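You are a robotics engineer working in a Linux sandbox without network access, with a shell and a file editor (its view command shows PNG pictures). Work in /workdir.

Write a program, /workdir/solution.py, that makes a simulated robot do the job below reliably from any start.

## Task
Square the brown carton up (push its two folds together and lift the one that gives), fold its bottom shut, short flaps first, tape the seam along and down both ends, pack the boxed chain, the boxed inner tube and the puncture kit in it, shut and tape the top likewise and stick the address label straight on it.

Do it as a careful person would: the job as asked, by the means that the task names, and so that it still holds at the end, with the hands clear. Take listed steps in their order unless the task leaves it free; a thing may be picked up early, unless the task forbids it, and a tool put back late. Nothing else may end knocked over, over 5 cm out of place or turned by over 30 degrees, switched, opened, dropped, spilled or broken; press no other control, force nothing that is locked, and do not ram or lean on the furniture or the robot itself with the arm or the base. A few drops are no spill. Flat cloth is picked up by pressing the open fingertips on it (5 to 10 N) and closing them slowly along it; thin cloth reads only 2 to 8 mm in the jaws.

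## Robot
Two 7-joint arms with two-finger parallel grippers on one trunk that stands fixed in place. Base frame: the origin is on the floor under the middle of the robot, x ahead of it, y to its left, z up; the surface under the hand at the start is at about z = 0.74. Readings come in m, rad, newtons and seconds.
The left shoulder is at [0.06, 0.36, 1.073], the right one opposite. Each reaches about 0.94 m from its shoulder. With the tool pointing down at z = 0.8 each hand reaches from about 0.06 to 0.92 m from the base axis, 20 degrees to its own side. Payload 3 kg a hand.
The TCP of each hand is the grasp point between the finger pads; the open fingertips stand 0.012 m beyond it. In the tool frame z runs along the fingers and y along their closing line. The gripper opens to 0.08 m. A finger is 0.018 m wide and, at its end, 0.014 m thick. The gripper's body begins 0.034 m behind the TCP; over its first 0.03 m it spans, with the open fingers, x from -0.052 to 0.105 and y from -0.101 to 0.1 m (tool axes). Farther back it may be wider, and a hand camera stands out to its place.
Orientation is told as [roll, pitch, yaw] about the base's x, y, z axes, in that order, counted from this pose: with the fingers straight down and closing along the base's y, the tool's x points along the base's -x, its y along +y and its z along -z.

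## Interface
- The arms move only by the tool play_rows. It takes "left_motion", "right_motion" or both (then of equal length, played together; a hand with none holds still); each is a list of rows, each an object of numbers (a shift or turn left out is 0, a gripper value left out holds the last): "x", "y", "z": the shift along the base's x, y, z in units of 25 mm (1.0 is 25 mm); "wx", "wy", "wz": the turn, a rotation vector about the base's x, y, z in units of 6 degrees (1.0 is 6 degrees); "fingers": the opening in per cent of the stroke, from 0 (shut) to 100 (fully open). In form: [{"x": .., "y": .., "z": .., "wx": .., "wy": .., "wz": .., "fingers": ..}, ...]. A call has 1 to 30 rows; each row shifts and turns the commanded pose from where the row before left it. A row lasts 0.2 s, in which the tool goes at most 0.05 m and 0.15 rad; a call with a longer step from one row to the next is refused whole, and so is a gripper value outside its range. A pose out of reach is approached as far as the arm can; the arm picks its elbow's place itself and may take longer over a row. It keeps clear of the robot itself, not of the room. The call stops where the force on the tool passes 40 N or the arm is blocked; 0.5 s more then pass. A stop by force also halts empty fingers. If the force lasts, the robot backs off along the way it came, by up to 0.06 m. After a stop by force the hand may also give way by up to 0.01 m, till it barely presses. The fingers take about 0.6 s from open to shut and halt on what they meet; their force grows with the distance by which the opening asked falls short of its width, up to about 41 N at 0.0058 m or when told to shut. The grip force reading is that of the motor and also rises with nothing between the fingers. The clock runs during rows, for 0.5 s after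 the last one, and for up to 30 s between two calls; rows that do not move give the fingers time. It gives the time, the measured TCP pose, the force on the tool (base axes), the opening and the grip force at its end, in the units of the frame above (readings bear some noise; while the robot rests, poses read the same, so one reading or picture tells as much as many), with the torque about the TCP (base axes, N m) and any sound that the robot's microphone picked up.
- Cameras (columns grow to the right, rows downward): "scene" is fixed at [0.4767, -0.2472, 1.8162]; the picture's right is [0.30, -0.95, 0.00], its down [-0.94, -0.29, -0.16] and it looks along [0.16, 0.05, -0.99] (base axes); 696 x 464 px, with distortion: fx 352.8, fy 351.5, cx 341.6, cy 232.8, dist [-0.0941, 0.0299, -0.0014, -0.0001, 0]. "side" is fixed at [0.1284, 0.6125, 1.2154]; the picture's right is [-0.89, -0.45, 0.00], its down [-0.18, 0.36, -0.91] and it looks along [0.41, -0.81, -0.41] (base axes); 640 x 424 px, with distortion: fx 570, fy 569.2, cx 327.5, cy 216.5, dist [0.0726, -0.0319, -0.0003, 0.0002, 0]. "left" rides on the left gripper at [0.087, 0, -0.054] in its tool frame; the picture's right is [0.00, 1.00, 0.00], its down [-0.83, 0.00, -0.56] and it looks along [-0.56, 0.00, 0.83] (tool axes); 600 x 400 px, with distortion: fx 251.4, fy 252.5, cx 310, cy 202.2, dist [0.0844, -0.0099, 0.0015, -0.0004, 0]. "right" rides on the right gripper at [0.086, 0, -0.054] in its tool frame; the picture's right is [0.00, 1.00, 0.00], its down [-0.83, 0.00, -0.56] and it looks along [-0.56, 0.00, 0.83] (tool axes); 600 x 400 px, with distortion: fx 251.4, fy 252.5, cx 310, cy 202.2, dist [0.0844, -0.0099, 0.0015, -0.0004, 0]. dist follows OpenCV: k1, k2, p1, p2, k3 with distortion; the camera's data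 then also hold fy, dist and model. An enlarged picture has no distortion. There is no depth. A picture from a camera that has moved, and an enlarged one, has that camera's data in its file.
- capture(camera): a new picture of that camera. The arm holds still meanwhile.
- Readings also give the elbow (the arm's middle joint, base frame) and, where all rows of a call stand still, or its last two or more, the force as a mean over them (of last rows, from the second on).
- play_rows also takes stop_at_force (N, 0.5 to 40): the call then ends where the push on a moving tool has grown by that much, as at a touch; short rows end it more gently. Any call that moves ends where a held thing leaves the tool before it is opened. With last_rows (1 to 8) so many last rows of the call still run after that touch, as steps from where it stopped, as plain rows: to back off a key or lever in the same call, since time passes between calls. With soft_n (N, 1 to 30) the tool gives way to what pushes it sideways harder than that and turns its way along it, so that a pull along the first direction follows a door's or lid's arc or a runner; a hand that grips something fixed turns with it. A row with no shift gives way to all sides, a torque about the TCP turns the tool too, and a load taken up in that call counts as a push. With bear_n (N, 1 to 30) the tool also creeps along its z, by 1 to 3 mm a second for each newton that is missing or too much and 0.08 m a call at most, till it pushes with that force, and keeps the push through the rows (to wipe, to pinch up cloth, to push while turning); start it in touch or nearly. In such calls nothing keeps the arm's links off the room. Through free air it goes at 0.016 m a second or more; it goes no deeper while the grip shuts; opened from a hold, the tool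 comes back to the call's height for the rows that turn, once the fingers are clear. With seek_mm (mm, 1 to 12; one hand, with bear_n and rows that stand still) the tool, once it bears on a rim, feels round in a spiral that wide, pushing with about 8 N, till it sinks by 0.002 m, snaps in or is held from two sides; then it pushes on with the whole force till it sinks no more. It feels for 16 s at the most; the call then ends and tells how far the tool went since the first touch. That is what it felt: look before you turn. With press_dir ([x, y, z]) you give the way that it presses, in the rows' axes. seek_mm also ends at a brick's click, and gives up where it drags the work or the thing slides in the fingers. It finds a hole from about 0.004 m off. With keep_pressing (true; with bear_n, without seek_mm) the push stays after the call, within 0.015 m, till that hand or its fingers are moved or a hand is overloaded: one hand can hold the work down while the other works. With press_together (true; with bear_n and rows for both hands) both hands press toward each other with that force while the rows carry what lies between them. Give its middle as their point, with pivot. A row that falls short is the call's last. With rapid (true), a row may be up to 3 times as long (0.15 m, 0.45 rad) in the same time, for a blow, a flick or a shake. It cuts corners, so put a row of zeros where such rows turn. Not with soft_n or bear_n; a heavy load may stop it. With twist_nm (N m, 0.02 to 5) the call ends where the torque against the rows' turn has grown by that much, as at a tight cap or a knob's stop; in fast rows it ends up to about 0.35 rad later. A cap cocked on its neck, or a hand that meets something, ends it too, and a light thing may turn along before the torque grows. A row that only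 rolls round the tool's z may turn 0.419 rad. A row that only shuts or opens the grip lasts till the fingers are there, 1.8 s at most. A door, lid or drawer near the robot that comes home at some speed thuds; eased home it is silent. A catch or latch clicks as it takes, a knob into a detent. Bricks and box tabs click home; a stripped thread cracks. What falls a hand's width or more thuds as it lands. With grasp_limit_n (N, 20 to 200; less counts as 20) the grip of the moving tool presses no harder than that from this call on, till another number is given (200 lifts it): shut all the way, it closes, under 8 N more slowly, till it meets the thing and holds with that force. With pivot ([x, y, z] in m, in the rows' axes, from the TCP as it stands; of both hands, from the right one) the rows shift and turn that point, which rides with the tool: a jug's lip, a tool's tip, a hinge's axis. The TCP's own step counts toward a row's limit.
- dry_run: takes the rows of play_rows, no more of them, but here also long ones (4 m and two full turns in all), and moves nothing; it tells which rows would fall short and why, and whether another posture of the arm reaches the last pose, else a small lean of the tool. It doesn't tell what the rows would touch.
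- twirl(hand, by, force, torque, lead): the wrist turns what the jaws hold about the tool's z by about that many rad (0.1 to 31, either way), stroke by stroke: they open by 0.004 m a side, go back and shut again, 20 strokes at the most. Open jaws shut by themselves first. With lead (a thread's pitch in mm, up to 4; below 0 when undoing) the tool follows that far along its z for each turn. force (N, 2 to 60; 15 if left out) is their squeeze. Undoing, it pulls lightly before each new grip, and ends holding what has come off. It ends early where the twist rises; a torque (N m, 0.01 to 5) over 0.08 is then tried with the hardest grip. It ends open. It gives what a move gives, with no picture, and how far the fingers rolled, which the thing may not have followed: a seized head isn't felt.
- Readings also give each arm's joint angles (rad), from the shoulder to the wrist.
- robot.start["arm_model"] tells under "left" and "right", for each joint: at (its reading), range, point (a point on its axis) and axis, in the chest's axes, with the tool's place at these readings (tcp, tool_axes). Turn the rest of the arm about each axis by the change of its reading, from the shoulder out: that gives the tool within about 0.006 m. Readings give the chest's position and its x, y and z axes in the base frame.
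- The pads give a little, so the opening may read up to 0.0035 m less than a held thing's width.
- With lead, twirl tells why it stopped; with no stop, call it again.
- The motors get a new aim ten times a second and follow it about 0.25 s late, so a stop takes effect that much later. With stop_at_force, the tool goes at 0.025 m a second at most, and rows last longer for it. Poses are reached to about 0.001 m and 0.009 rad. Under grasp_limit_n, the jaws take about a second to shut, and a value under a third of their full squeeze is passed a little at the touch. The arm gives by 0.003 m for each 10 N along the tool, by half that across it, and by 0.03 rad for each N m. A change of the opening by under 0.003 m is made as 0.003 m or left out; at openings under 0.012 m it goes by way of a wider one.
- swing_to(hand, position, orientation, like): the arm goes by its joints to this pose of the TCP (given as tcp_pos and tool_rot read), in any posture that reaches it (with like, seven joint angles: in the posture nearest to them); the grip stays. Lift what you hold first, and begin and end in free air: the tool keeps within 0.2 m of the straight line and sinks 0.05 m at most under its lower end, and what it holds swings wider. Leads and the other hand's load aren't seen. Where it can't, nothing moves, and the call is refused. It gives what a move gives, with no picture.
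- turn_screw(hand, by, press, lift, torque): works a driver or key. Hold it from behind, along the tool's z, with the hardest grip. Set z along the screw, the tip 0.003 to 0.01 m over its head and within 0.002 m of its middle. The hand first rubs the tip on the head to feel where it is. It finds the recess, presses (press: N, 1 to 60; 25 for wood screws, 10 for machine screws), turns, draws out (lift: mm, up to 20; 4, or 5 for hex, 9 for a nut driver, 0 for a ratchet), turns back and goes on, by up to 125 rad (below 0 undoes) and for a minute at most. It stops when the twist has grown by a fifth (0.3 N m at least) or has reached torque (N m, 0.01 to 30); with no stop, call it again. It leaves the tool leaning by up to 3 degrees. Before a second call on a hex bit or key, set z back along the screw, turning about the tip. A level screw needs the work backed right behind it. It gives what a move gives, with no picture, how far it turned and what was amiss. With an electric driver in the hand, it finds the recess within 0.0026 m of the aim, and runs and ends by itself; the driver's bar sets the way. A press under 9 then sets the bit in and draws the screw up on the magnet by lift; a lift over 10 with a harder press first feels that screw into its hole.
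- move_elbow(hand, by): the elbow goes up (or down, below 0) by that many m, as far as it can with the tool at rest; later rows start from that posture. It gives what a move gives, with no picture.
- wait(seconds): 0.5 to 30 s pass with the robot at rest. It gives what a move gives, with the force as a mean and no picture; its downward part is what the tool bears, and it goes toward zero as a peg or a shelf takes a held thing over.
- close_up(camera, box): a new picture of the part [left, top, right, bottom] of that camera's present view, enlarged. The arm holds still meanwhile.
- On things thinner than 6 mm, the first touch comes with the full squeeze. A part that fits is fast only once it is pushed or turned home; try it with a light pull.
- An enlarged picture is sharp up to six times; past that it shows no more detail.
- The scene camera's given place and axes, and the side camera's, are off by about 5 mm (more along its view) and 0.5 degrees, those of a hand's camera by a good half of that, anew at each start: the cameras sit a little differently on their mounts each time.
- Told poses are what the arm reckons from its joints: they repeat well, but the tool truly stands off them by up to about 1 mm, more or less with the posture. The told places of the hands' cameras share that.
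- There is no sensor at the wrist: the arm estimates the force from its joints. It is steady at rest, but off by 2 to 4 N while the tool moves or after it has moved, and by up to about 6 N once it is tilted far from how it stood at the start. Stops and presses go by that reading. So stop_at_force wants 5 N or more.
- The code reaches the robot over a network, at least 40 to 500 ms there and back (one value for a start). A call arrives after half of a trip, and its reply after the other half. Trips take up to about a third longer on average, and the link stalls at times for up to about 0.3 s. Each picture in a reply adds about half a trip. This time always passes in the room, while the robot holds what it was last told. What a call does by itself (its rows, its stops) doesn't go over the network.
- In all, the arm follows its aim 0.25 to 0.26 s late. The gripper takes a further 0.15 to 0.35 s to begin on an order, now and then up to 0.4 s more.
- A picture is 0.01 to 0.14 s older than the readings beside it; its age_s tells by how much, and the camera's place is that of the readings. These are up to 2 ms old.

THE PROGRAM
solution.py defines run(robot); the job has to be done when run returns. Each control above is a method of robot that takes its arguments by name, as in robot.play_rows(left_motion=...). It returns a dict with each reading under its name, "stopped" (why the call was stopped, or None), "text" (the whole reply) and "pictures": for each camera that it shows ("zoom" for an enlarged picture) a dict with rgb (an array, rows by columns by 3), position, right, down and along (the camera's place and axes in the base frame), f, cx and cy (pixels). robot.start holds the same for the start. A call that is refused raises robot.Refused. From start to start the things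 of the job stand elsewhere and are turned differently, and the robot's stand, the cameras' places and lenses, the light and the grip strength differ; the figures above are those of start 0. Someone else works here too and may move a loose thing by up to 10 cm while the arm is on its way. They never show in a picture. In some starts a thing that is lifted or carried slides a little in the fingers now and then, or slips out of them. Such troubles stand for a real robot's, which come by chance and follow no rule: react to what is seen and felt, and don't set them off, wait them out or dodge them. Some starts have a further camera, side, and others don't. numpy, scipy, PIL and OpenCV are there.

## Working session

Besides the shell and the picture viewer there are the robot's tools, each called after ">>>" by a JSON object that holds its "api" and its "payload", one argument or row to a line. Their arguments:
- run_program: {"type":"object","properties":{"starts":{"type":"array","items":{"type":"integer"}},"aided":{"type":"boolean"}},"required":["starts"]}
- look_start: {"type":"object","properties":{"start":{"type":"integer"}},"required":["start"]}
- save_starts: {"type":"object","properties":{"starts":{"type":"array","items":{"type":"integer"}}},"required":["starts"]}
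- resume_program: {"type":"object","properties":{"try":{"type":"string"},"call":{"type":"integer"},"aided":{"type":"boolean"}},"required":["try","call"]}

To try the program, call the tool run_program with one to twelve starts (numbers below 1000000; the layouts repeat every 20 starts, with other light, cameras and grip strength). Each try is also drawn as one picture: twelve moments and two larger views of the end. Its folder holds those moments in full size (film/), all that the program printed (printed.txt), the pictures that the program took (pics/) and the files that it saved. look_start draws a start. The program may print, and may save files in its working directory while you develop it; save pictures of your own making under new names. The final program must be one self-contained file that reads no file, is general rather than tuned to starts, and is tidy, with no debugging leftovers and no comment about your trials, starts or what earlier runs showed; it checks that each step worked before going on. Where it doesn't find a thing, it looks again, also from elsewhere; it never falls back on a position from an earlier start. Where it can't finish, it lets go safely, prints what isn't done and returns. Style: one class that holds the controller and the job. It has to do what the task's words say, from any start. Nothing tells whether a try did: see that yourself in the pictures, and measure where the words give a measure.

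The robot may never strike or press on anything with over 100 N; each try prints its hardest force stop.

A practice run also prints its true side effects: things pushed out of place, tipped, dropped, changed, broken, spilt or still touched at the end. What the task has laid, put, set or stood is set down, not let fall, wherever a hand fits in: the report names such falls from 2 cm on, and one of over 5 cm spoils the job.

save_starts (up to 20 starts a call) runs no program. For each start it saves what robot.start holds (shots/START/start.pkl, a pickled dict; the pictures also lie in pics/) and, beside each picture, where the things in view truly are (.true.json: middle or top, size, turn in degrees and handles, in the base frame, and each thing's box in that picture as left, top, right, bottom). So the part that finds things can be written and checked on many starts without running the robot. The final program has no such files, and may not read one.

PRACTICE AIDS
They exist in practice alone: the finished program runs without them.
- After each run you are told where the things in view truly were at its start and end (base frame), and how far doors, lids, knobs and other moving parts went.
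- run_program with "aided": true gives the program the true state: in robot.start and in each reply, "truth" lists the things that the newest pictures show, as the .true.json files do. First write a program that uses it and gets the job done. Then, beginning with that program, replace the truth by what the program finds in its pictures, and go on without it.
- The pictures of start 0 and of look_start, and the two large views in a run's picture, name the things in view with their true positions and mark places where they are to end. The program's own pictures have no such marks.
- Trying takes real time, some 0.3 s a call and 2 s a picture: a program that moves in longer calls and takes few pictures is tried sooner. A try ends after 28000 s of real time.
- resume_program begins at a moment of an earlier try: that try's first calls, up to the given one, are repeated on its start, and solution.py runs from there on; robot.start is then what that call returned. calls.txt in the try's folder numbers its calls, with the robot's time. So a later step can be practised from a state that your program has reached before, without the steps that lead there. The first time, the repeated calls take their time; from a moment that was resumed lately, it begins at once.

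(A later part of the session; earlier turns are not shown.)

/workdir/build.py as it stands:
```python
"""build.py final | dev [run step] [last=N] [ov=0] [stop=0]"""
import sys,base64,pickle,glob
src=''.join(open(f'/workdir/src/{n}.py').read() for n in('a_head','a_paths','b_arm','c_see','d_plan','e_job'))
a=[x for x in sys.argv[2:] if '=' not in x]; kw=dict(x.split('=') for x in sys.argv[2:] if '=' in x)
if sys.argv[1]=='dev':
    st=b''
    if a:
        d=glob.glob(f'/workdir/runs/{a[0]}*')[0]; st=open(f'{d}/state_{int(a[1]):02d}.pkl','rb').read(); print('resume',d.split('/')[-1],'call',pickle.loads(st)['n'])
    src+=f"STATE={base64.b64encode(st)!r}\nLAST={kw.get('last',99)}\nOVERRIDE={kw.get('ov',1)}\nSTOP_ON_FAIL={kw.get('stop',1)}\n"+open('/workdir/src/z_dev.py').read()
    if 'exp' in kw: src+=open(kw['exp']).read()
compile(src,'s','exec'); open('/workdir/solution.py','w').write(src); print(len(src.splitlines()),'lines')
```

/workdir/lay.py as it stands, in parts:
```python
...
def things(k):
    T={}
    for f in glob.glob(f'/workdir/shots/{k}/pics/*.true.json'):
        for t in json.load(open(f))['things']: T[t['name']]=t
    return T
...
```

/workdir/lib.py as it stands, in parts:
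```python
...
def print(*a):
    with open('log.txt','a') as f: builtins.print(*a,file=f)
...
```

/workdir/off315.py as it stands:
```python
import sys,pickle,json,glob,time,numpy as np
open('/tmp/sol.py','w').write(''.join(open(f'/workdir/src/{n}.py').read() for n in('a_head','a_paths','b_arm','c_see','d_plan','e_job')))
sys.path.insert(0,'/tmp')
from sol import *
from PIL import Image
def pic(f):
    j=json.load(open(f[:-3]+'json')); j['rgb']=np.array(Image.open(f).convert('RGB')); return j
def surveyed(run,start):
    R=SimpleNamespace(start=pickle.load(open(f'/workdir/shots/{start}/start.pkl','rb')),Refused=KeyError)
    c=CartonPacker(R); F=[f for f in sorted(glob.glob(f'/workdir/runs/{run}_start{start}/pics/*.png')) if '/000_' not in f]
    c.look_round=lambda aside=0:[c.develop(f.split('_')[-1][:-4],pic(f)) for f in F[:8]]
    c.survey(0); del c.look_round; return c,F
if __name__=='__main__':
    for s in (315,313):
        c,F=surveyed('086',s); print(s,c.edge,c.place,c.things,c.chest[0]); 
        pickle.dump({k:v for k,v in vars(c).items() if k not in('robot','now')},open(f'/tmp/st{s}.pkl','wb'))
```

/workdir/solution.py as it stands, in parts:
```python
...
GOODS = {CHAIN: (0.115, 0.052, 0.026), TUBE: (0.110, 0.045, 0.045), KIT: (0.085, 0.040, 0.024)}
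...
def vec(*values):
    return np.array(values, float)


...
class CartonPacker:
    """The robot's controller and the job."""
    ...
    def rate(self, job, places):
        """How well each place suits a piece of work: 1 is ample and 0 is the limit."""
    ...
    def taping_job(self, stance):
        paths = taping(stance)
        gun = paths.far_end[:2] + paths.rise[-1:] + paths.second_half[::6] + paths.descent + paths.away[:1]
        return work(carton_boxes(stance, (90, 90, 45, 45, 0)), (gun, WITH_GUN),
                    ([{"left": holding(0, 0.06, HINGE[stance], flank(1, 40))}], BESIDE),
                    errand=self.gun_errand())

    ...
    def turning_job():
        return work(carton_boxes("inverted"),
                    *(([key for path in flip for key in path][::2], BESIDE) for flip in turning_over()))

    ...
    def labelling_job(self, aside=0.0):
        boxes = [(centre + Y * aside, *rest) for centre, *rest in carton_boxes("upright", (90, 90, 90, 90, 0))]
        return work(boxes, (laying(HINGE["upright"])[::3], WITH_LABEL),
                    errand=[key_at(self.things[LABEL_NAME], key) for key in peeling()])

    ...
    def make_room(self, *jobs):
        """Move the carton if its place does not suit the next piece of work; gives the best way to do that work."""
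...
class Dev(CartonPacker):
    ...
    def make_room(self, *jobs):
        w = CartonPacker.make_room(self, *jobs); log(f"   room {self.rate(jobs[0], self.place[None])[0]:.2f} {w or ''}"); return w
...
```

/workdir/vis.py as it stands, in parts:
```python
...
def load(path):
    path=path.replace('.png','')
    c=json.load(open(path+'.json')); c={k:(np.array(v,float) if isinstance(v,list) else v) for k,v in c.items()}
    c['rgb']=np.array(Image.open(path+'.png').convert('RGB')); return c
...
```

```bash
cd /workdir; cut -c1-200 runs/093_start310/log.txt
```

```text
(0.542,-0.145,6.7) 0.7394693410837417 [0.223, 0.632, 0.309, 2.203, -0.279, 0.262, -0.719] [-0.55, 0.59, 0.489, 2.306, -0.576, 0.374, -1.269]
start F [0.6, 0.2, -1.5] [0.1, -2.6, -0.1] [  0.  184.1   3.1] [  -1.3 -184.8    8.6] [('', (array([ 0.3, 74.7,  2. ]), -84.0, 0)), ('left wall', 2.0)]
span 0.3688326458943785 0.37
VARIANT 0.001 1
up F [-1.2, 11.4, 2.0] [-0.1, -9.6, 1.8] [  0.7 183.8   4.1] [   0.2 -175.6   67.1] [('', (array([ 1.3, 74.6,  8. ]), -83.0, 3)), ('left wall', 16.5)]
VARIANT 0 1
up F [-0.2, 9.7, 0.8] [-2.2, -6.6, -0.1] [  0.2 182.    4.1] [  -0.4 -175.1   66.7] [('', (array([ 0.9, 71.6,  4. ]), -83.0, 1)), ('left wall', 22.3)]
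VARIANT 0.002 1
up F [-0.7, 7.0, 0.6] [0.7, -7.0, -0.1] [1.000e-01 1.823e+02 4.300e+00] [  -0.4 -174.5   66.6] [('', (array([-0.1, 71.7,  3. ]), -83.0, 1)), ('left wall', 23.1)]
VARIANT 0 1.4
up F [0.5, 7.5, 0.7] [-0.8, -7.2, -0.7] [  0.3 182.1   4. ] [  -0.3 -175.    66.2] [('', (array([ 1. , 72.6,  3. ]), -83.0, 1)), ('left wall', 22.3)]
VARIANT -0.0007 1
up F [-1.6, 8.6, 2.0] [0.2, -5.8, -0.4] [ -0.7 182.2   3.2] [  -0.2 -174.8   66.6] [('', (array([ 1. , 72.6,  4. ]), -83.0, 1)), ('left wall', 22.0)]
VARIANT 0.001 1
up F [-0.7, 6.3, -0.7] [-0.7, -6.1, -1.3] [  0.2 182.5   4.1] [  -0.4 -175.2   66.9] [('', (array([ 1. , 72.6,  5. ]), -83.0, 1)), ('left wall', 21.1)]
END call 81 t180 real 71
```

```bash
cd /workdir && python3 build.py final && awk 'length>120' solution.py; python3 -m pyflakes solution.py; awk '/def clamp_and_carry/,/def best_way/' solution.py; cat > o2.py <<'E'
from off315 import *
c=CartonPacker.__new__(CartonPacker); vars(c).update(pickle.load(open('/tmp/st315.pkl','rb')))
for n in GOODS: del c.things[n]
c.stance='upright'; c.angles=vec(88,88,37,37,0)
for n in ('travel','gently','squeeze','move','find_carton'): setattr(c,n,lambda *a,n=n,**k: print(n, np.round(a[0]['left'][1][:,2],2) if n=='travel' else ''))
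c.bring=lambda goal,*a,**k: (print('bring',goal), setattr(c,'place',goal))
c.place=vec(0.659,-0.254,-20); c.make_room(c.taping_job('upright'),c.labelling_job()); print(c.place)
c.stance='inverted'; print(c.rate(c.turning_job(),np.array([(0.622,-0.118,-1.5),(0.61,-0.05,-4)])))
E
python3 o2.py; cp solution.py /tmp/final_094.py
```

```text
1778 lines
    def clamp_and_carry(self, goal):
        """Carry the carton between the fingertips of both hands, if they can reach it; tells whether it did."""
        def margin(swing):
            path = [carrying(self.stance, swing, 0.02, 0.04), carrying(self.stance, swing, 0)]
            return min(0.3, *self.joint_margin(path, BESIDE, np.array([self.place, goal])))

        swing = max((-5, 3, 11, 19), key=margin)
        if margin(swing) < 0:
            return False
        key = functools.partial(carrying, self.stance, swing)
        self.travel(key(0.02, 0.04), self.place)
        self.gently([key(0.02)], self.place)
        self.squeeze([key(-0.006)])
        self.move([key(-0.006, 0.01)], self.place, 0.006)
        self.bring(goal, SIDE, speed=0.015, turn=0.06)
        self.move([key(-0.006), key(0.025)], self.place, 0.005)
        return True

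    def carry(self, goal):
        """Take the carton elsewhere in the way that its state allows, and look at it; tells whether it could."""
        if self.stance == FLAT:
            self.drag(goal)
            self.find_flat()
            return True
        if self.stance == "upright" and max(self.angles[:2]) < 20:
            self.pinch_and_carry(goal, pinching_ends(0.04))
        elif self.stance == "inverted" and max(self.angles[2:4]) < 20:
            side = 1 if self.place[2] < -50 else -1
            self.pinch_and_carry(goal - (0, 0, 180 * (side > 0)),
                                 {"right": (vec(0, side * WIDTH / 2, 0.228), down(90 + 90 * side), 0.04)})
            self.place[2] = wrap(self.place[2], 0, 180)
        elif not self.clamp_and_carry(goal):
            return False
        self.find_carton()
        return True

    def make_room(self, *jobs):
        """Move the carton if its place does not suit the next piece of work; gives the best way to do that work."""
        for _ in range(4):
            rating = self.rate(jobs[0], self.place[None])[0] if abs(self.place[2]) < 50 else -9
            if rating > 0.15:
                break
            goal = self.best_place(jobs)
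            if self.rate(jobs[0], goal[None])[0] < rating + 0.2 or not self.carry(goal):
                break
        if self.rate(jobs[0], self.place[None])[0] < -0.4:
            raise Failure("there is no room to work")
        return self.best_way(jobs[0])

    def best_way(self, job):
travel [ 0.05 -0.37 -0.93]
gently 
squeeze 
move 
bring [ 0.65  -0.148 -4.   ]
move 
find_carton 
[ 0.65  -0.148 -4.   ]
[ 0.66771611 -0.2       ]
python3.13: No module named pyflakes
```

>>> {"api": "run_program", "payload": {
  "starts": [410,411,412,413,414,415,416,417,418,419],
  "aided": false
}}

```text
start 410: the program ran to its end; ended at 888 s after 376 calls; force stops 0; side effects: none; picture: runs/094_start410/film.png
truly, at the start (base frame, m): brown carton middle [0.633, -0.061, 0.742], turned -70.0 degrees; boxed chain middle [0.592, 0.245, 0.757], turned 1.0 degrees; brown carton inside top [0.596, -0.074, 0.819], turned -70.0 degrees; boxed inner tube middle [0.591, 0.325, 0.766], turned 1.0 degrees; puncture kit middle [0.594, 0.165, 0.756], turned 1.0 degrees; address label middle [0.797, -0.349, 0.815], turned -97.0 degrees; brown carton back bottom flap middle [0.605, -0.23, 0.751], turned to 0.3 degrees (shut 90.0, open 0.0); brown carton right bottom flap middle [0.621, -0.262, 0.744], turned to -0.0 degrees (shut 90.0, open 0.0); order tray middle [0.592, 0.245, 0.747], turned -89.0 degrees; brown carton front bottom flap middle [0.554, -0.089, 0.742], turned to 0.0 degrees (shut 90.0, open 0.0); brown carton back wall middle [0.684, -0.202, 0.751], turned to 178.0 degrees (shut 90.0, open 0.0); brown carton left bottom flap middle [0.546, -0.055, 0.749], turned to 0.0 degrees (shut 90.0, open 0.0); brown carton right wall middle [0.696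, -0.235, 0.744], turned to 2.0 degrees (shut 90.0, open 0.0); brown carton left wall middle [0.621, -0.028, 0.749], turned to 2.0 degrees (shut 90.0, open 0.0); brown carton back top flap middle [0.763, -0.173, 0.751], turned to 0.0 degrees (shut 90.0, open 0.0); red tape gun middle [0.602, -0.485, 0.769], turned -102.0 degrees
truly, at the end (base frame, m): brown carton middle [0.639, -0.068, 0.787], turned -20.0 degrees; boxed chain middle [0.555, -0.121, 0.76], turned -110.0 degrees; brown carton inside top [0.613, -0.14, 0.748], turned -20.0 degrees; boxed inner tube middle [0.618, -0.14, 0.766], turned -110.0 degrees; puncture kit middle [0.616, -0.14, 0.8], turned -109.0 degrees; address label middle [0.598, -0.173, 0.835], turned -110.0 degrees; red tape gun middle [0.602, -0.488, 0.769], turned -102.0 degrees; order tray middle [0.592, 0.245, 0.747], turned -89.0 degrees
truly, parts that move: brown carton back bottom flap turns from 90 (shut) to 0 (open) degrees: 0.3 at the start, -1.9 to 90.3 on the way, 90 at the end; brown carton right bottom flap turns from 90 (shut) to 0 (open) degrees: -0 at the start, -0 to 152.1 on the way, 89.7 at the end; brown carton front bottom flap turns from 90 (shut) to 0 (open) degrees: 0 at the start, 0 to 90.3 on the way, 90 at the end; brown carton back wall turns from 90 (shut) to 0 (open) degrees: 178 at the start, 45 to 178 on the way, 90.9 at the end; brown carton left bottom flap turns from 90 (shut) to 0 (open) degrees: 0 at the start, 0 to 148.8 on the way, 89.7 at the end; brown carton right wall turns from 90 (shut) to 0 (open) degrees: 2 at the start, 2 to 135 on the way, 89.1 at the end; brown carton left wall turns from 90 (shut) to 0 (open) degrees: 2 at the start, 2 to 135 on the way, 89.1 at the end; brown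 carton back top flap turns from 90 (shut) to 0 (open) degrees: 0 at the start, -131.1 to 90.3 on the way, 90.2 at the end
The carton is packed, taped and labelled.

start 411: the program ran to its end; ended at 886 s after 370 calls; force stops 0; side effects: none; picture: runs/094_start411/film.png
truly, at the start (base frame, m): brown carton middle [0.583, -0.038, 0.742], turned -109.0 degrees; boxed chain middle [0.551, 0.283, 0.757], turned 5.0 degrees; brown carton inside top [0.545, -0.026, 0.818], turned -109.0 degrees; boxed inner tube middle [0.544, 0.363, 0.766], turned 5.0 degrees; puncture kit middle [0.558, 0.204, 0.756], turned 5.0 degrees; address label middle [0.775, -0.293, 0.815], turned -81.0 degrees; brown carton back top flap middle [0.614, -0.207, 0.751], turned to 0.0 degrees (shut 90.0, open 0.0); brown carton back wall middle [0.535, -0.18, 0.751], turned to 178.0 degrees (shut 90.0, open 0.0); label feeder middle [0.8, -0.288, 0.777], turned -81.0 degrees; brown carton back bottom flap middle [0.455, -0.153, 0.751], turned to 0.0 degrees (shut 90.0, open 0.0); brown carton right bottom flap middle [0.448, -0.188, 0.744], turned to -0.0 degrees (shut 90.0, open 0.0); order tray middle [0.551, 0.283, 0.747], turned -85.0 degrees; brown carton front top flap middle [0.662, -0.065, 0.742], turned to 0.0 degrees (shut 90.0, open 0.0); brown carton left top flap middle [0.67, -0.031, 0.748], turned to 0.0 degrees (shut 90.0, open 0.0); red tape gun middle [0.533, -0.474, 0.769], turned -89.0 degrees; brown carton left wall middle [0.594, -0.005, 0.748], turned to 2.0 degrees (shut 90.0, open 0.0)
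truly, at the end (base frame, m): brown carton middle [0.627, -0.024, 0.787], turned -14.0 degrees; boxed chain middle [0.55, -0.082, 0.76], turned -105.0 degrees; brown carton inside top [0.609, -0.098, 0.748], turned -14.0 degrees; boxed inner tube middle [0.611, -0.098, 0.766], turned -104.0 degrees; puncture kit middle [0.612, -0.098, 0.8], turned -105.0 degrees; address label middle [0.599, -0.132, 0.835], turned -105.0 degrees; red tape gun middle [0.531, -0.476, 0.769], turned -90.0 degrees; order tray middle [0.551, 0.283, 0.747], turned -85.0 degrees
truly, parts that move: brown carton back top flap turns from 90 (shut) to 0 (open) degrees: 0 at the start, -130.5 to 90.3 on the way, 90.2 at the end; brown carton back wall turns from 90 (shut) to 0 (open) degrees: 178 at the start, 45.1 to 178 on the way, 91.7 at the end; brown carton back bottom flap turns from 90 (shut) to 0 (open) degrees: 0 at the start, -1.9 to 90.3 on the way, 90 at the end; brown carton right bottom flap turns from 90 (shut) to 0 (open) degrees: -0 at the start, -0 to 149.1 on the way, 89.7 at the end; brown carton front top flap turns from 90 (shut) to 0 (open) degrees: 0 at the start, -130.8 to 90.3 on the way, 90.3 at the end; brown carton left top flap turns from 90 (shut) to 0 (open) degrees: 0 at the start, 0 to 130.3 on the way, 90 at the end; brown carton left wall turns from 90 (shut) to 0 (open) degrees: 2 at the start, 2 to 134.9 on the way, 88.3 at the end; brown carton left bottom flap turns from 90 (shut) to 0 (open) degrees: 0 at the start, 0 to 149.9 on the way, 89.7 at the end
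The carton is packed, taped and labelled.

start 412: the program ran to its end; ended at 879 s after 390 calls; force stops 0; side effects: none; picture: runs/094_start412/film.png
truly, at the start (base frame, m): boxed chain middle [0.448, 0.166, 0.757], turned -8.0 degrees; brown carton inside top [0.431, -0.121, 0.818], turned -86.0 degrees; boxed inner tube middle [0.459, 0.245, 0.766], turned -8.0 degrees; puncture kit middle [0.437, 0.086, 0.756], turned -8.0 degrees; address label middle [0.668, -0.347, 0.815], turned -93.0 degrees; brown carton back wall middle [0.48, -0.268, 0.751], turned to 178.0 degrees (shut 90.0, open 0.0); brown carton back top flap middle [0.564, -0.263, 0.751], turned to 0.0 degrees (shut 90.0, open 0.0); brown carton right top flap middle [0.562, -0.298, 0.744], turned to -0.0 degrees (shut 90.0, open 0.0); brown carton right wall middle [0.482, -0.303, 0.744], turned to 2.0 degrees (shut 90.0, open 0.0); folded orange t-shirt middle [0.71, 0.257, 0.771], turned -89.0 degrees; brown carton back bottom flap middle [0.396, -0.273, 0.751], turned to 0.0 degrees (shut 90.0, open 0.0); brown carton right bottom flap middle [0.402, -0.308, 0.744], turned to -0.0 degrees (shut 90.0, open 0.0); brown carton front top flap middle [0.554, -0.113, 0.742], turned to 0.0 degrees (shut 90.0, open 0.0); folded orange t-shirt middle [0.718, 0.262, 0.75], turned -91.0 degrees; brown carton left top flap middle [0.548, -0.078, 0.748], turned to 0.0 degrees (shut 90.0, open 0.0); label feeder middle [0.694, -0.348, 0.777], turned -93.0 degrees
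truly, at the end (base frame, m): brown carton middle [0.64, -0.088, 0.787], turned -26.0 degrees; boxed chain middle [0.552, -0.131, 0.76], turned -117.0 degrees; brown carton inside top [0.606, -0.156, 0.748], turned -26.0 degrees; boxed inner tube middle [0.61, -0.156, 0.766], turned -118.0 degrees; puncture kit middle [0.608, -0.158, 0.8], turned -117.0 degrees; address label middle [0.588, -0.188, 0.835], turned -117.0 degrees; red tape gun middle [0.418, -0.564, 0.769], turned -98.0 degrees; order tray middle [0.448, 0.166, 0.747], turned -98.0 degrees
truly, parts that move: brown carton back wall turns from 90 (shut) to 0 (open) degrees: 178 at the start, 45 to 178 on the way, 91.3 at the end; brown carton back top flap turns from 90 (shut) to 0 (open) degrees: 0 at the start, -132.3 to 90.3 on the way, 90.2 at the end; brown carton right top flap turns from 90 (shut) to 0 (open) degrees: -0 at the start, -0.2 to 130 on the way, 90 at the end; brown carton right wall turns from 90 (shut) to 0 (open) degrees: 2 at the start, 2 to 135 on the way, 88.7 at the end; brown carton back bottom flap turns from 90 (shut) to 0 (open) degrees: 0 at the start, -1.9 to 90.3 on the way, 90 at the end; brown carton right bottom flap turns from 90 (shut) to 0 (open) degrees: -0 at the start, -0 to 150.6 on the way, 89.7 at the end; brown carton front top flap turns from 90 (shut) to 0 (open) degrees: 0 at the start, -131.3 to 90.3 on the way, 90.3 at the end; brown carton left top flap turns from 90 (shut) to 0 (open) degrees: 0 at the start, -0.4 to 130.7 on the way, 90 at the end
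The carton is packed, taped and labelled.

start 413: the program ran to its end; ended at 907 s after 350 calls; force stops 0; side effects: none; picture: runs/094_start413/film.png
truly, at the start (base frame, m): brown carton middle [0.564, -0.147, 0.742], turned -89.0 degrees; boxed chain middle [0.539, 0.122, 0.757], turned -9.0 degrees; brown carton inside top [0.524, -0.148, 0.818], turned -89.0 degrees; boxed inner tube middle [0.552, 0.201, 0.766], turned -9.0 degrees; puncture kit middle [0.527, 0.043, 0.756], turned -9.0 degrees; address label middle [0.774, -0.43, 0.815], turned -81.0 degrees; brown carton back wall middle [0.567, -0.297, 0.751], turned to 178.0 degrees (shut 90.0, open 0.0); brown carton back bottom flap middle [0.483, -0.298, 0.751], turned to 0.0 degrees (shut 90.0, open 0.0); brown carton right wall middle [0.567, -0.332, 0.744], turned to 2.0 degrees (shut 90.0, open 0.0); brown carton right bottom flap middle [0.487, -0.333, 0.744], turned to -0.0 degrees (shut 90.0, open 0.0); brown carton back top flap middle [0.65, -0.295, 0.751], turned to 0.0 degrees (shut 90.0, open 0.0); brown carton right top flap middle [0.647, -0.33, 0.744], turned to -0.0 degrees (shut 90.0, open 0.0); brown carton front bottom flap middle [0.48, -0.149, 0.742], turned to 0.0 degrees (shut 90.0, open 0.0); order tray middle [0.539, 0.122, 0.747], turned -99.0 degrees; brown carton left wall middle [0.563, -0.112, 0.748], turned to 2.0 degrees (shut 90.0, open 0.0); brown carton front top flap middle [0.647, -0.145, 0.742], turned to 0.0 degrees (shut 90.0, open 0.0)
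truly, at the end (base frame, m): brown carton middle [0.678, -0.149, 0.787], turned -20.0 degrees; boxed chain middle [0.592, -0.201, 0.76], turned 70.0 degrees; brown carton inside top [0.652, -0.221, 0.748], turned -20.0 degrees; boxed inner tube middle [0.654, -0.221, 0.766], turned -110.0 degrees; puncture kit middle [0.654, -0.223, 0.8], turned 71.0 degrees; address label middle [0.637, -0.253, 0.835], turned -110.0 degrees; red tape gun middle [0.539, -0.603, 0.769], turned -76.0 degrees
truly, parts that move: brown carton back wall turns from 90 (shut) to 0 (open) degrees: 178 at the start, 45 to 178 on the way, 91.4 at the end; brown carton back bottom flap turns from 90 (shut) to 0 (open) degrees: 0 at the start, -1.9 to 90.3 on the way, 90 at the end; brown carton right wall turns from 90 (shut) to 0 (open) degrees: 2 at the start, 2 to 135 on the way, 88.6 at the end; brown carton right bottom flap turns from 90 (shut) to 0 (open) degrees: -0 at the start, -0 to 151.3 on the way, 89.7 at the end; brown carton back top flap turns from 90 (shut) to 0 (open) degrees: 0 at the start, -131.4 to 90.3 on the way, 90.2 at the end; brown carton right top flap turns from 90 (shut) to 0 (open) degrees: -0 at the start, -0 to 132.8 on the way, 90 at the end; brown carton front bottom flap turns from 90 (shut) to 0 (open) degrees: 0 at the start, 0 to 90.4 on the way, 90 at the end; brown carton left wall turns from 90 (shut) to 0 (open) degrees: 2 at the start, 2 to 135 on the way, 88.6 at the end
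The carton is packed, taped and labelled.

start 414: the program ran to its end; ended at 1174 s after 521 calls; force stops 0; side effects: none; picture: runs/094_start414/film.png
truly, at the start (base frame, m): brown carton middle [0.569, -0.099, 0.742], turned -86.0 degrees; boxed chain middle [0.553, 0.209, 0.757], turned 4.0 degrees; brown carton inside top [0.53, -0.102, 0.819], turned -86.0 degrees; boxed inner tube middle [0.547, 0.289, 0.766], turned 4.0 degrees; puncture kit middle [0.56, 0.129, 0.756], turned 4.0 degrees; address label middle [0.744, -0.305, 0.815], turned -98.0 degrees; order tray middle [0.553, 0.209, 0.747], turned -86.0 degrees; brown carton back wall middle [0.579, -0.249, 0.751], turned to 178.0 degrees (shut 90.0, open 0.0); brown carton back top flap middle [0.663, -0.244, 0.751], turned to 0.0 degrees (shut 90.0, open 0.0); brown carton right wall middle [0.581, -0.284, 0.744], turned to 2.0 degrees (shut 90.0, open 0.0); brown carton right top flap middle [0.661, -0.279, 0.744], turned to 0.0 degrees (shut 90.0, open 0.0); label feeder middle [0.769, -0.309, 0.777], turned -98.0 degrees; brown carton back bottom flap middle [0.495, -0.254, 0.751], turned to 0.0 degrees (shut 90.0, open 0.0); brown carton right bottom flap middle [0.501, -0.289, 0.744], turned to -0.0 degrees (shut 90.0, open 0.0); brown carton front top flap middle [0.653, -0.094, 0.742], turned to 0.0 degrees (shut 90.0, open 0.0); brown carton left wall middle [0.567, -0.064, 0.749], turned to 2.0 degrees (shut 90.0, open 0.0)
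truly, at the end (base frame, m): brown carton middle [0.507, 0.103, 0.787], turned -6.0 degrees; boxed chain middle [0.435, 0.033, 0.76], turned -98.0 degrees; brown carton inside top [0.499, 0.027, 0.748], turned -6.0 degrees; boxed inner tube middle [0.501, 0.026, 0.766], turned -99.0 degrees; puncture kit middle [0.502, 0.028, 0.8], turned -98.0 degrees; address label middle [0.744, -0.305, 0.815], turned -98.0 degrees; brown carton front top flap middle [0.506, 0.094, 0.87], turned to 13.6 degrees (shut 90.0, open 0.0); order tray middle [0.557, 0.237, 0.747], turned -92.0 degrees; brown carton left top flap middle [0.426, 0.035, 0.832], turned to 85.1 degrees (shut 90.0, open 0.0); brown carton left wall middle [0.388, 0.039, 0.787], turned to 89.7 degrees (shut 90.0, open 0.0)
truly, parts that move: brown carton back wall turns from 90 (shut) to 0 (open) degrees: 178 at the start, 45 to 178 on the way, 90.3 at the end; brown carton back top flap turns from 90 (shut) to 0 (open) degrees: 0 at the start, -131.6 to 90.3 on the way, 36.3 at the end; brown carton right wall turns from 90 (shut) to 0 (open) degrees: 2 at the start, 2 to 135 on the way, 89.7 at the end; brown carton right top flap turns from 90 (shut) to 0 (open) degrees: 0 at the start, -0.3 to 134 on the way, 85.8 at the end; brown carton back bottom flap turns from 90 (shut) to 0 (open) degrees: 0 at the start, -1.9 to 90.3 on the way, 90 at the end; brown carton right bottom flap turns from 90 (shut) to 0 (open) degrees: -0 at the start, -0 to 150.7 on the way, 89.7 at the end; brown carton front top flap turns from 90 (shut) to 0 (open) degrees: 0 at the start, -131.7 to 90 on the way, 13.6 at the end; brown carton left wall turns from 90 (shut) to 0 (open) degrees: 2 at the start, 2 to 135 on the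 way, 89.7 at the end
Stopped, since the tape gun is not to be seen. Not done: tape the top; put the tape gun back; stick the label on.

start 415: the program ran to its end; ended at 773 s after 323 calls; force stops 0; side effects: none; picture: runs/094_start415/film.png
truly, at the start (base frame, m): brown carton middle [0.56, -0.155, 0.742], turned -90.0 degrees; boxed chain middle [0.555, 0.12, 0.757], turned 0.0 degrees; brown carton inside top [0.52, -0.155, 0.818], turned -90.0 degrees; boxed inner tube middle [0.555, 0.2, 0.766], turned 0.0 degrees; puncture kit middle [0.555, 0.04, 0.756], turned 0.0 degrees; address label middle [0.754, -0.43, 0.815], turned -90.0 degrees; brown carton back bottom flap middle [0.476, -0.305, 0.751], turned to 0.0 degrees (shut 90.0, open 0.0); brown carton right bottom flap middle [0.48, -0.34, 0.744], turned to -0.0 degrees (shut 90.0, open 0.0); brown carton back wall middle [0.56, -0.305, 0.751], turned to 178.0 degrees (shut 90.0, open 0.0); brown carton right wall middle [0.56, -0.34, 0.744], turned to 2.0 degrees (shut 90.0, open 0.0); order tray middle [0.555, 0.12, 0.747], turned -90.0 degrees; brown carton front bottom flap middle [0.476, -0.155, 0.742], turned to 0.0 degrees (shut 90.0, open 0.0); brown carton back top flap middle [0.644, -0.305, 0.751], turned to 0.0 degrees (shut 90.0, open 0.0); brown carton right top flap middle [0.64, -0.34, 0.744], turned to -0.0 degrees (shut 90.0, open 0.0); brown carton left bottom flap middle [0.48, -0.12, 0.748], turned to 0.0 degrees (shut 90.0, open 0.0); brown carton left wall middle [0.56, -0.12, 0.748], turned to 2.0 degrees (shut 90.0, open 0.0)
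truly, at the end (base frame, m): brown carton middle [0.68, -0.186, 0.787], turned -19.0 degrees; boxed chain middle [0.596, -0.24, 0.76], turned 71.0 degrees; brown carton inside top [0.655, -0.259, 0.748], turned -19.0 degrees; boxed inner tube middle [0.657, -0.258, 0.766], turned -109.0 degrees; puncture kit middle [0.657, -0.261, 0.8], turned 71.0 degrees; address label middle [0.754, -0.43, 0.815], turned -90.0 degrees; red tape gun middle [0.536, -0.613, 0.769], turned -90.0 degrees; brown carton back top flap middle [0.64, -0.311, 0.864], turned to 36.6 degrees (shut 90.0, open 0.0)
truly, parts that move: brown carton back bottom flap turns from 90 (shut) to 0 (open) degrees: 0 at the start, -1.9 to 90.3 on the way, 90 at the end; brown carton right bottom flap turns from 90 (shut) to 0 (open) degrees: -0 at the start, -0 to 149.9 on the way, 89.7 at the end; brown carton back wall turns from 90 (shut) to 0 (open) degrees: 178 at the start, 45.1 to 178 on the way, 91.3 at the end; brown carton right wall turns from 90 (shut) to 0 (open) degrees: 2 at the start, 2 to 134.9 on the way, 88.7 at the end; brown carton front bottom flap turns from 90 (shut) to 0 (open) degrees: 0 at the start, 0 to 90.3 on the way, 90 at the end; brown carton back top flap turns from 90 (shut) to 0 (open) degrees: 0 at the start, -132.2 to 90.3 on the way, 36.6 at the end; brown carton right top flap turns from 90 (shut) to 0 (open) degrees: -0 at the start, -0.4 to 132.4 on the way, 87.1 at the end; brown carton left bottom flap turns from 90 (shut) to 0 (open) degrees: 0 at the start, 0 to 149.7 on the way, 89.7 at the end
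Stopped, since a pose is out of reach. Not done: fold the long top flaps; tape the top; put the tape gun back; stick the label on.

start 416: the program ran to its end; ended at 1109 s after 390 calls; force stops 0; side effects: none; picture: runs/094_start416/film.png
truly, at the start (base frame, m): brown carton middle [0.466, -0.153, 0.742], turned -86.0 degrees; boxed chain middle [0.478, 0.116, 0.757], turned -2.0 degrees; brown carton inside top [0.427, -0.155, 0.818], turned -86.0 degrees; boxed inner tube middle [0.48, 0.196, 0.766], turned -2.0 degrees; puncture kit middle [0.475, 0.036, 0.756], turned -2.0 degrees; address label middle [0.699, -0.442, 0.815], turned -70.0 degrees; order tray middle [0.478, 0.116, 0.747], turned -92.0 degrees; brown carton back wall middle [0.477, -0.302, 0.751], turned to 178.0 degrees (shut 90.0, open 0.0); brown carton right wall middle [0.479, -0.337, 0.744], turned to 2.0 degrees (shut 90.0, open 0.0); brown carton back bottom flap middle [0.393, -0.308, 0.751], turned to 0.0 degrees (shut 90.0, open 0.0); brown carton back top flap middle [0.56, -0.296, 0.751], turned to 0.0 degrees (shut 90.0, open 0.0); brown carton right bottom flap middle [0.399, -0.343, 0.744], turned to -0.0 degrees (shut 90.0, open 0.0); brown carton right top flap middle [0.559, -0.332, 0.744], turned to -0.0 degrees (shut 90.0, open 0.0); brown carton left top flap middle [0.544, -0.112, 0.748], turned to 0.0 degrees (shut 90.0, open 0.0); brown carton left wall middle [0.464, -0.117, 0.748], turned to 2.0 degrees (shut 90.0, open 0.0); brown carton front top flap middle [0.55, -0.147, 0.742], turned to 0.0 degrees (shut 90.0, open 0.0)
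truly, at the end (base frame, m): brown carton middle [0.69, -0.062, 0.787], turned -28.0 degrees; boxed chain middle [0.6, -0.101, 0.76], turned 61.0 degrees; brown carton inside top [0.654, -0.13, 0.748], turned -28.0 degrees; boxed inner tube middle [0.661, -0.131, 0.766], turned 61.0 degrees; puncture kit middle [0.661, -0.131, 0.8], turned 61.0 degrees; address label middle [0.637, -0.163, 0.835], turned -118.0 degrees; red tape gun middle [0.475, -0.625, 0.769], turned -110.0 degrees; order tray middle [0.478, 0.116, 0.747], turned -92.0 degrees
truly, parts that move: brown carton back wall turns from 90 (shut) to 0 (open) degrees: 178 at the start, 45.2 to 178 on the way, 91.5 at the end; brown carton right wall turns from 90 (shut) to 0 (open) degrees: 2 at the start, 2 to 134.8 on the way, 88.5 at the end; brown carton back bottom flap turns from 90 (shut) to 0 (open) degrees: 0 at the start, -1.9 to 90.3 on the way, 90 at the end; brown carton back top flap turns from 90 (shut) to 0 (open) degrees: 0 at the start, -129.9 to 90.3 on the way, 90.2 at the end; brown carton right bottom flap turns from 90 (shut) to 0 (open) degrees: -0 at the start, -0 to 150 on the way, 89.7 at the end; brown carton right top flap turns from 90 (shut) to 0 (open) degrees: -0 at the start, -0.5 to 133.1 on the way, 89.9 at the end; brown carton left top flap turns from 90 (shut) to 0 (open) degrees: 0 at the start, -0.5 to 129.1 on the way, 89.9 at the end; brown carton left wall turns from 90 (shut) to 0 (open) degrees: 2 at the start, 2 to 134.8 on the way, 88.5 at the end
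The carton is packed, taped and labelled.

start 417: the program ran to its end; ended at 862 s after 378 calls; force stops 0; side effects: none; picture: runs/094_start417/film.png
truly, at the start (base frame, m): brown carton middle [0.673, -0.154, 0.742], turned -85.0 degrees; boxed chain middle [0.64, 0.183, 0.757], turned 1.0 degrees; brown carton inside top [0.633, -0.158, 0.818], turned -85.0 degrees; boxed inner tube middle [0.639, 0.263, 0.766], turned 1.0 degrees; puncture kit middle [0.642, 0.103, 0.756], turned 1.0 degrees; address label middle [0.839, -0.353, 0.815], turned -84.0 degrees; order tray middle [0.64, 0.183, 0.747], turned -89.0 degrees; brown carton back bottom flap middle [0.602, -0.311, 0.751], turned to 0.0 degrees (shut 90.0, open 0.0); brown carton front bottom flap middle [0.589, -0.162, 0.742], turned to 0.0 degrees (shut 90.0, open 0.0); brown carton left bottom flap middle [0.59, -0.126, 0.748], turned to 0.0 degrees (shut 90.0, open 0.0); brown carton right bottom flap middle [0.609, -0.346, 0.744], turned to -0.0 degrees (shut 90.0, open 0.0); brown carton back wall middle [0.686, -0.304, 0.751], turned to 178.0 degrees (shut 90.0, open 0.0); brown carton left wall middle [0.669, -0.119, 0.748], turned to 2.0 degrees (shut 90.0, open 0.0); brown carton right wall middle [0.689, -0.339, 0.744], turned to 2.0 degrees (shut 90.0, open 0.0); brown carton back top flap middle [0.769, -0.296, 0.751], turned to 0.0 degrees (shut 90.0, open 0.0); brown carton front top flap middle [0.756, -0.147, 0.742], turned to 0.0 degrees (shut 90.0, open 0.0)
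truly, at the end (base frame, m): brown carton middle [0.648, -0.132, 0.787], turned -15.0 degrees; boxed chain middle [0.567, -0.19, 0.76], turned -105.0 degrees; brown carton inside top [0.628, -0.206, 0.748], turned -15.0 degrees; boxed inner tube middle [0.628, -0.206, 0.766], turned -106.0 degrees; puncture kit middle [0.628, -0.205, 0.8], turned -106.0 degrees; address label middle [0.616, -0.239, 0.835], turned -105.0 degrees; red tape gun middle [0.631, -0.575, 0.769], turned -87.0 degrees
truly, parts that move: brown carton back bottom flap turns from 90 (shut) to 0 (open) degrees: 0 at the start, -1.9 to 90.2 on the way, 90 at the end; brown carton front bottom flap turns from 90 (shut) to 0 (open) degrees: 0 at the start, 0 to 90.3 on the way, 90 at the end; brown carton left bottom flap turns from 90 (shut) to 0 (open) degrees: 0 at the start, 0 to 149.2 on the way, 89.7 at the end; brown carton right bottom flap turns from 90 (shut) to 0 (open) degrees: -0 at the start, -0 to 149.2 on the way, 89.7 at the end; brown carton back wall turns from 90 (shut) to 0 (open) degrees: 178 at the start, 45 to 178 on the way, 91.3 at the end; brown carton left wall turns from 90 (shut) to 0 (open) degrees: 2 at the start, 2 to 135 on the way, 88.7 at the end; brown carton right wall turns from 90 (shut) to 0 (open) degrees: 2 at the start, 2 to 135 on the way, 88.7 at the end; brown carton back top flap turns from 90 (shut) to 0 (open) degrees: 0 at the start, -129.5 to 90.3 on the way, 90.2 at the end
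The carton is packed, taped and labelled.

start 418: the program ran to its end; ended at 576 s after 279 calls; force stops 0; side effects: none; picture: runs/094_start418/film.png
truly, at the start (base frame, m): brown carton middle [0.52, -0.026, 0.742], turned -85.0 degrees; boxed chain middle [0.491, 0.268, 0.757], turned 9.0 degrees; brown carton inside top [0.48, -0.029, 0.818], turned -85.0 degrees; boxed inner tube middle [0.479, 0.347, 0.766], turned 9.0 degrees; puncture kit middle [0.503, 0.189, 0.756], turned 9.0 degrees; address label middle [0.715, -0.259, 0.815], turned -114.0 degrees; brown carton back top flap middle [0.616, -0.168, 0.751], turned to 0.0 degrees (shut 90.0, open 0.0); brown carton back wall middle [0.533, -0.175, 0.751], turned to 178.0 degrees (shut 90.0, open 0.0); brown carton right top flap middle [0.615, -0.203, 0.744], turned to -0.0 degrees (shut 90.0, open 0.0); brown carton right wall middle [0.536, -0.21, 0.744], turned to 2.0 degrees (shut 90.0, open 0.0); order tray middle [0.491, 0.268, 0.747], turned -81.0 degrees; brown carton back bottom flap middle [0.449, -0.182, 0.751], turned to 0.0 degrees (shut 90.0, open 0.0); brown carton front top flap middle [0.603, -0.019, 0.742], turned to 0.0 degrees (shut 90.0, open 0.0); brown carton right bottom flap middle [0.456, -0.217, 0.744], turned to -0.0 degrees (shut 90.0, open 0.0); brown carton left top flap middle [0.596, 0.016, 0.748], turned to 0.0 degrees (shut 90.0, open 0.0); brown carton left wall middle [0.517, 0.009, 0.748], turned to 2.0 degrees (shut 90.0, open 0.0)
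truly, at the end (base frame, m): brown carton middle [0.582, 0.065, 0.861], turned 170.0 degrees; boxed chain middle [0.491, 0.268, 0.757], turned 9.0 degrees; brown carton inside top [0.568, -0.011, 0.901], turned 170.0 degrees; boxed inner tube middle [0.479, 0.347, 0.766], turned 9.0 degrees; puncture kit middle [0.503, 0.189, 0.756], turned 9.0 degrees; address label middle [0.715, -0.259, 0.815], turned -114.0 degrees; order tray middle [0.491, 0.268, 0.747], turned -81.0 degrees; brown carton front bottom flap middle [0.576, 0.035, 0.93], turned to 53.3 degrees (shut 90.0, open 0.0); brown carton right bottom flap middle [0.492, 0.002, 0.903], turned to 90.6 degrees (shut 90.0, open 0.0); brown carton right wall middle [0.454, 0.01, 0.861], turned to 87.4 degrees (shut 90.0, open 0.0)
truly, parts that move: brown carton back top flap turns from 90 (shut) to 0 (open) degrees: 0 at the start, -0.1 to 1.7 on the way, 0.8 at the end; brown carton back wall turns from 90 (shut) to 0 (open) degrees: 178 at the start, 45 to 178 on the way, 92.6 at the end; brown carton right top flap turns from 90 (shut) to 0 (open) degrees: -0 at the start, -0 to -0 on the way, 0 at the end; brown carton right wall turns from 90 (shut) to 0 (open) degrees: 2 at the start, 2 to 135 on the way, 87.4 at the end; brown carton back bottom flap turns from 90 (shut) to 0 (open) degrees: 0 at the start, -1.9 to 90.1 on the way, 53.1 at the end; brown carton front top flap turns from 90 (shut) to 0 (open) degrees: 0 at the start, -0.3 to 0.7 on the way, 0.7 at the end; brown carton right bottom flap turns from 90 (shut) to 0 (open) degrees: -0 at the start, -0 to 150.5 on the way, 90.6 at the end; brown carton left top flap turns from 90 (shut) to 0 (open) degrees: 0 at the start, -0.9 to 0 on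 the way, -0.9 at the end
Stopped, since the tape gun is not to be seen. Not done: tape the bottom; put the tape gun aside; turn it onto its end; turn it upright; open the top; pack the boxed chain; pack the boxed inner tube; pack the puncture kit; fold the short top flaps; fold the long top flaps; tape the top; put the tape gun back; stick the label on.

start 419: the program ran to its end; ended at 948 s after 380 calls; force stops 0; side effects: none; picture: runs/094_start419/film.png
truly, at the start (base frame, m): brown carton middle [0.612, -0.005, 0.742], turned -67.0 degrees; boxed chain middle [0.577, 0.29, 0.757], turned -5.0 degrees; brown carton inside top [0.576, -0.021, 0.818], turned -67.0 degrees; boxed inner tube middle [0.584, 0.37, 0.766], turned -5.0 degrees; puncture kit middle [0.57, 0.211, 0.756], turned -5.0 degrees; address label middle [0.825, -0.304, 0.815], turned -80.0 degrees; brown carton back wall middle [0.671, -0.143, 0.751], turned to 178.0 degrees (shut 90.0, open 0.0); brown carton back bottom flap middle [0.594, -0.176, 0.751], turned to 0.0 degrees (shut 90.0, open 0.0); brown carton right wall middle [0.685, -0.176, 0.744], turned to 2.0 degrees (shut 90.0, open 0.0); brown carton right bottom flap middle [0.611, -0.207, 0.744], turned to -0.0 degrees (shut 90.0, open 0.0); brown carton back top flap middle [0.748, -0.111, 0.751], turned to 0.0 degrees (shut 90.0, open 0.0); brown carton right top flap middle [0.758, -0.144, 0.744], turned to -0.0 degrees (shut 90.0, open 0.0); brown carton front bottom flap middle [0.535, -0.038, 0.742], turned to 0.0 degrees (shut 90.0, open 0.0); order tray middle [0.577, 0.29, 0.747], turned -95.0 degrees; brown carton left wall middle [0.598, 0.027, 0.748], turned to 2.0 degrees (shut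 90.0, open 0.0); brown carton left bottom flap middle [0.525, -0.004, 0.748], turned to 0.0 degrees (shut 90.0, open 0.0)
truly, at the end (base frame, m): brown carton middle [0.639, -0.026, 0.787], turned -11.0 degrees; boxed chain middle [0.564, -0.088, 0.76], turned -102.0 degrees; brown carton inside top [0.624, -0.101, 0.748], turned -11.0 degrees; boxed inner tube middle [0.631, -0.101, 0.766], turned -102.0 degrees; puncture kit middle [0.625, -0.1, 0.8], turned -102.0 degrees; address label middle [0.616, -0.137, 0.835], turned -100.0 degrees; red tape gun middle [0.554, -0.457, 0.769], turned -85.0 degrees; order tray middle [0.577, 0.29, 0.747], turned -95.0 degrees
truly, parts that move: brown carton back wall turns from 90 (shut) to 0 (open) degrees: 178 at the start, 45 to 178 on the way, 91.6 at the end; brown carton back bottom flap turns from 90 (shut) to 0 (open) degrees: 0 at the start, -1.9 to 90.3 on the way, 90 at the end; brown carton right wall turns from 90 (shut) to 0 (open) degrees: 2 at the start, 2 to 135 on the way, 88.4 at the end; brown carton right bottom flap turns from 90 (shut) to 0 (open) degrees: -0 at the start, -0 to 148.4 on the way, 89.7 at the end; brown carton back top flap turns from 90 (shut) to 0 (open) degrees: 0 at the start, -132 to 90.3 on the way, 90.2 at the end; brown carton right top flap turns from 90 (shut) to 0 (open) degrees: -0 at the start, -0.3 to 130.8 on the way, 90 at the end; brown carton front bottom flap turns from 90 (shut) to 0 (open) degrees: 0 at the start, 0 to 90.3 on the way, 90 at the end; brown carton left wall turns from 90 (shut) to 0 (open) degrees: 2 at the start, 2 to 135 on the way, 88.4 at the end
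The carton is packed, taped and labelled.
```

```bash
cd /workdir; cat > cl.sh <<'E'
sed 's/play_rows/p/; s/capture/c/; s/ s / /' runs/$1/calls.txt | awk -v a=$2 -v b=$3 '$1>=a&&$1<=b{printf "%s:%.1f%s ", $1,$2-t,substr($3,1,1)} {t=$2} $1>=a&&$1<=b&&$1%20==0{printf "[t%d] ",$2}'; echo
E
chmod +x cl.sh; ./cl.sh 094_start418 80 200;  ./cl.sh 094_start414 270 440; ./cl.sh 094_start415 240 323; for s in 418 414; do ls runs/094_start$s/pics | grep png | tail -n +20 | sed 's/.png//; s/_left/L/; s/_right/R/' | tr '\n' ' '; echo; done
```

```text
80:1.0p [t209] 81:2.4p 82:1.8p 83:0.8p 84:4.2p 85:0.9p 86:1.8p 87:4.4p 88:1.0p 89:0.1c 90:0.2c 91:3.9p 92:0.9p 93:1.6p 94:3.2p 95:9.6w 96:2.0p 97:2.4p 98:1.0p 99:0.0c 100:0.2c [t251] 101:6.9p 102:1.0p 103:3.0p 104:5.8p 105:1.4p 106:0.8p 107:0.1c 108:2.3p 109:0.1c 110:2.7p 111:1.6p 112:1.4p 113:6.7p 114:0.8p 115:1.0p 116:1.1m 117:1.3m 118:1.6p 119:1.2p 120:5.7p [t298] 121:1.0p 122:3.2p 123:1.0p 124:0.1c 125:0.2c 126:9.8p 127:1.0p 128:0.1c 129:0.1c 130:3.3p 131:1.0p 132:0.1c 133:0.1c 134:2.5p 135:1.0p 136:4.0p 137:1.0p 138:0.0c 139:4.5p 140:1.0p [t333] 141:0.0c 142:4.6p 143:1.0p 144:0.2c 145:0.1c 146:3.3p 147:1.2p 148:0.1c 149:0.1c 150:3.3p 151:1.0p 152:0.1c 153:0.1c 154:2.5p 155:1.0p 156:0.1c 157:0.2c 158:11.5p 159:2.2p 160:0.9p [t366] 161:4.0p 162:1.7p 163:0.1c 164:0.2c 165:6.1p 166:1.0p 167:0.1c 168:0.1c 169:3.9p 170:1.7p 171:0.1c 172:0.2c 173:2.5p 174:1.0p 175:4.0p 176:1.0p 177:0.1c 178:4.7p 179:1.0p 180:0.1c [t400] 181:5.7p 182:1.7p 183:0.1c 184:0.2c 185:3.3p 186:1.0p 187:0.1c 188:0.2c 189:3.3p 190:1.0p 191:0.1c 192:0.1c 193:2.5p 194:1.0p 195:0.1c 196:0.1c 197:12.8p 198:3.0p 199:1.7p 200:3.9p [t442] 
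270:0.1c 271:3.0p 272:2.1p 273:1.4p 274:4.7p 275:1.3p 276:1.5p 277:1.7p 278:1.7p 279:1.5p 280:4.1p [t659] 281:1.8p 282:0.1c 283:0.3c 284:3.9p 285:1.1p 286:4.5p 287:9.6w 288:2.1p 289:2.5p 290:1.1p 291:0.2c 292:0.3c 293:5.3p 294:1.3p 295:6.7p 296:0.9p 297:3.6p 298:6.2p 299:1.6p 300:9.6w [t722] 301:2.1p 302:3.1p 303:1.1p 304:0.1c 305:0.3c 306:15.3p 307:1.6p 308:2.3p 309:1.9p 310:1.1p 311:3.1p 312:2.5p 313:2.3p 314:1.1p 315:0.2c 316:0.3c 317:5.3p 318:1.9p 319:3.1p 320:4.9p [t776] 321:1.1p 322:0.9p 323:0.1c 324:2.3p 325:0.1c 326:2.8p 327:2.3p 328:1.4p 329:6.1p 330:1.1p 331:1.3m 332:0.2c 333:2.9p 334:2.1p 335:3.0p 336:3.1p 337:0.2c 338:1.8p 339:3.3p 340:2.0p [t814] 341:4.9p 342:1.7p 343:5.7p 344:3.3p 345:4.7p 346:4.7p 347:2.8p 348:3.2p 349:1.3p 350:1.3p 351:1.5p 352:2.5p 353:2.5p 354:2.9p 355:1.6p 356:2.1p 357:1.3p 358:5.9p 359:0.9p 360:6.3s [t875] 361:1.1p 362:3.6p 363:1.1p 364:0.1c 365:0.3c 366:6.5p 367:1.6p 368:2.4s 369:1.9p 370:0.2c 371:0.2c 372:3.7p 373:1.8p 374:0.2c 375:0.3c 376:2.4p 377:1.1p 378:4.1p 379:1.1p 380:0.1c [t909] 381:4.3p 382:1.0p 383:0.2c 384:5.5p 385:1.9p 386:0.1c 387:0.5c 388:3.4p 389:1.1p 390:0.2c 391:0.2c 392:3.6p 393:1.0p 394:0.2c 395:0.3c 396:2.6p 397:1.1p 398:0.1c 399:0.3c 400:14.6p [t951] 401:3.1p 402:1.8p 403:3.4p 404:1.2p 405:0.1c 406:0.3c 407:6.5p 408:1.0p 409:0.2c 410:0.3c 411:4.1p 412:1.1p 413:0.2c 414:0.2c 415:2.4p 416:1.1p 417:4.1p 418:1.0p 419:0.2c 420:4.3p [t988] 421:1.1p 422:0.2c 423:4.5p 424:1.1p 425:0.2c 426:0.3c 427:3.5p 428:1.1p 429:0.2c 430:0.2c 431:3.5p 432:1.1p 433:0.2c 434:0.2c 435:2.6p 436:1.1p 437:0.2c 438:0.3c 439:12.4p 440:2.5p [t1024] 
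240:0.1c [t565] 241:2.3p 242:0.1c 243:2.7p 244:2.3p 245:1.3p 246:4.0p 247:1.2p 248:1.4p 249:1.6p 250:1.6p 251:1.4p 252:4.3p 253:1.7p 254:0.1c 255:0.2c 256:3.7p 257:1.2p 258:4.4p 259:9.6w 260:1.9p [t612] 261:2.4p 262:1.0p 263:0.1c 264:0.1c 265:5.5p 266:1.2p 267:6.6p 268:0.7p 269:3.2p 270:6.2p 271:1.2p 272:1.0p 273:5.8p 274:1.7p 275:4.0p 276:1.7p 277:0.1c 278:0.3c 279:6.7p 280:1.2p [t662] 281:7.2p 282:0.8p 283:1.2p 284:1.5p 285:0.9p 286:4.7p 287:1.0p 288:3.9p 289:1.8p 290:0.1c 291:0.1c 292:11.8p 293:1.1p 294:6.0p 295:1.2p 296:1.4p 297:0.9p 298:3.9p 299:1.0p 300:4.4p [t717] 301:1.7p 302:0.1c 303:0.1c 304:6.6p 305:1.2p 306:6.1p 307:1.2p 308:1.5p 309:1.0p 310:4.5p 311:1.0p 312:4.4p 313:1.8p 314:0.0c 315:0.2c 316:6.0p 317:1.7p 318:6.5p 319:1.2p 320:2.1p [t766] 321:0.8p 322:4.4p 323:1.0p 
055R 069L 070R 085L 086R 096L 097R 110L 111R 122L 123R 131R 133R 150L 151R 155L 156R 159L 160R 165R 169R 172L 173R 176L 177R 180L 181R 185L 186R 193L 194R 197L 198R 201L 202R 208R 211R 214L 215R 218L 219R 223L 224R 227L 228R 235L 236R 239L 240R 243L 244R 250R 253R 256L 257R 260L 261R 264L 265R 269L 270R 276L 277R 281L 282R 285L 286R 291R 294R 297L 298R 302L 303R 306L 307R 312L 313R 
056R 070L 071R 086L 087R 097L 098R 111L 112R 123L 124R 135R 137R 145R 150R 176L 177R 181L 182R 186R 197L 198R 209L 210R 219L 220R 232L 233R 237L 240L 249L 250R 256L 260L 262L 282L 283R 287L 289L 302L 303R 307L 309L 322L 323R 332L 333R 346L 347R 357L 359R 366R 368R 375R 381R 409L 410R 416L 417R 420L 421R 426R 429R 432L 433R 436L 437R 440L 441R 444L 445R 452L 453R 456L 457R 460L 461R 466R 469R 472L 473R 476L 477R 481L 482R 485L 486R 492L 493R 496L 497R 500L 501R 506R 510R 513L 514R 517L 518R 523L 524R 527L 528R 534L 535R 539L 540R 543L 544R 549R 552R 555L 556R 559L 560R 563L 564R 567L 568R 
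```

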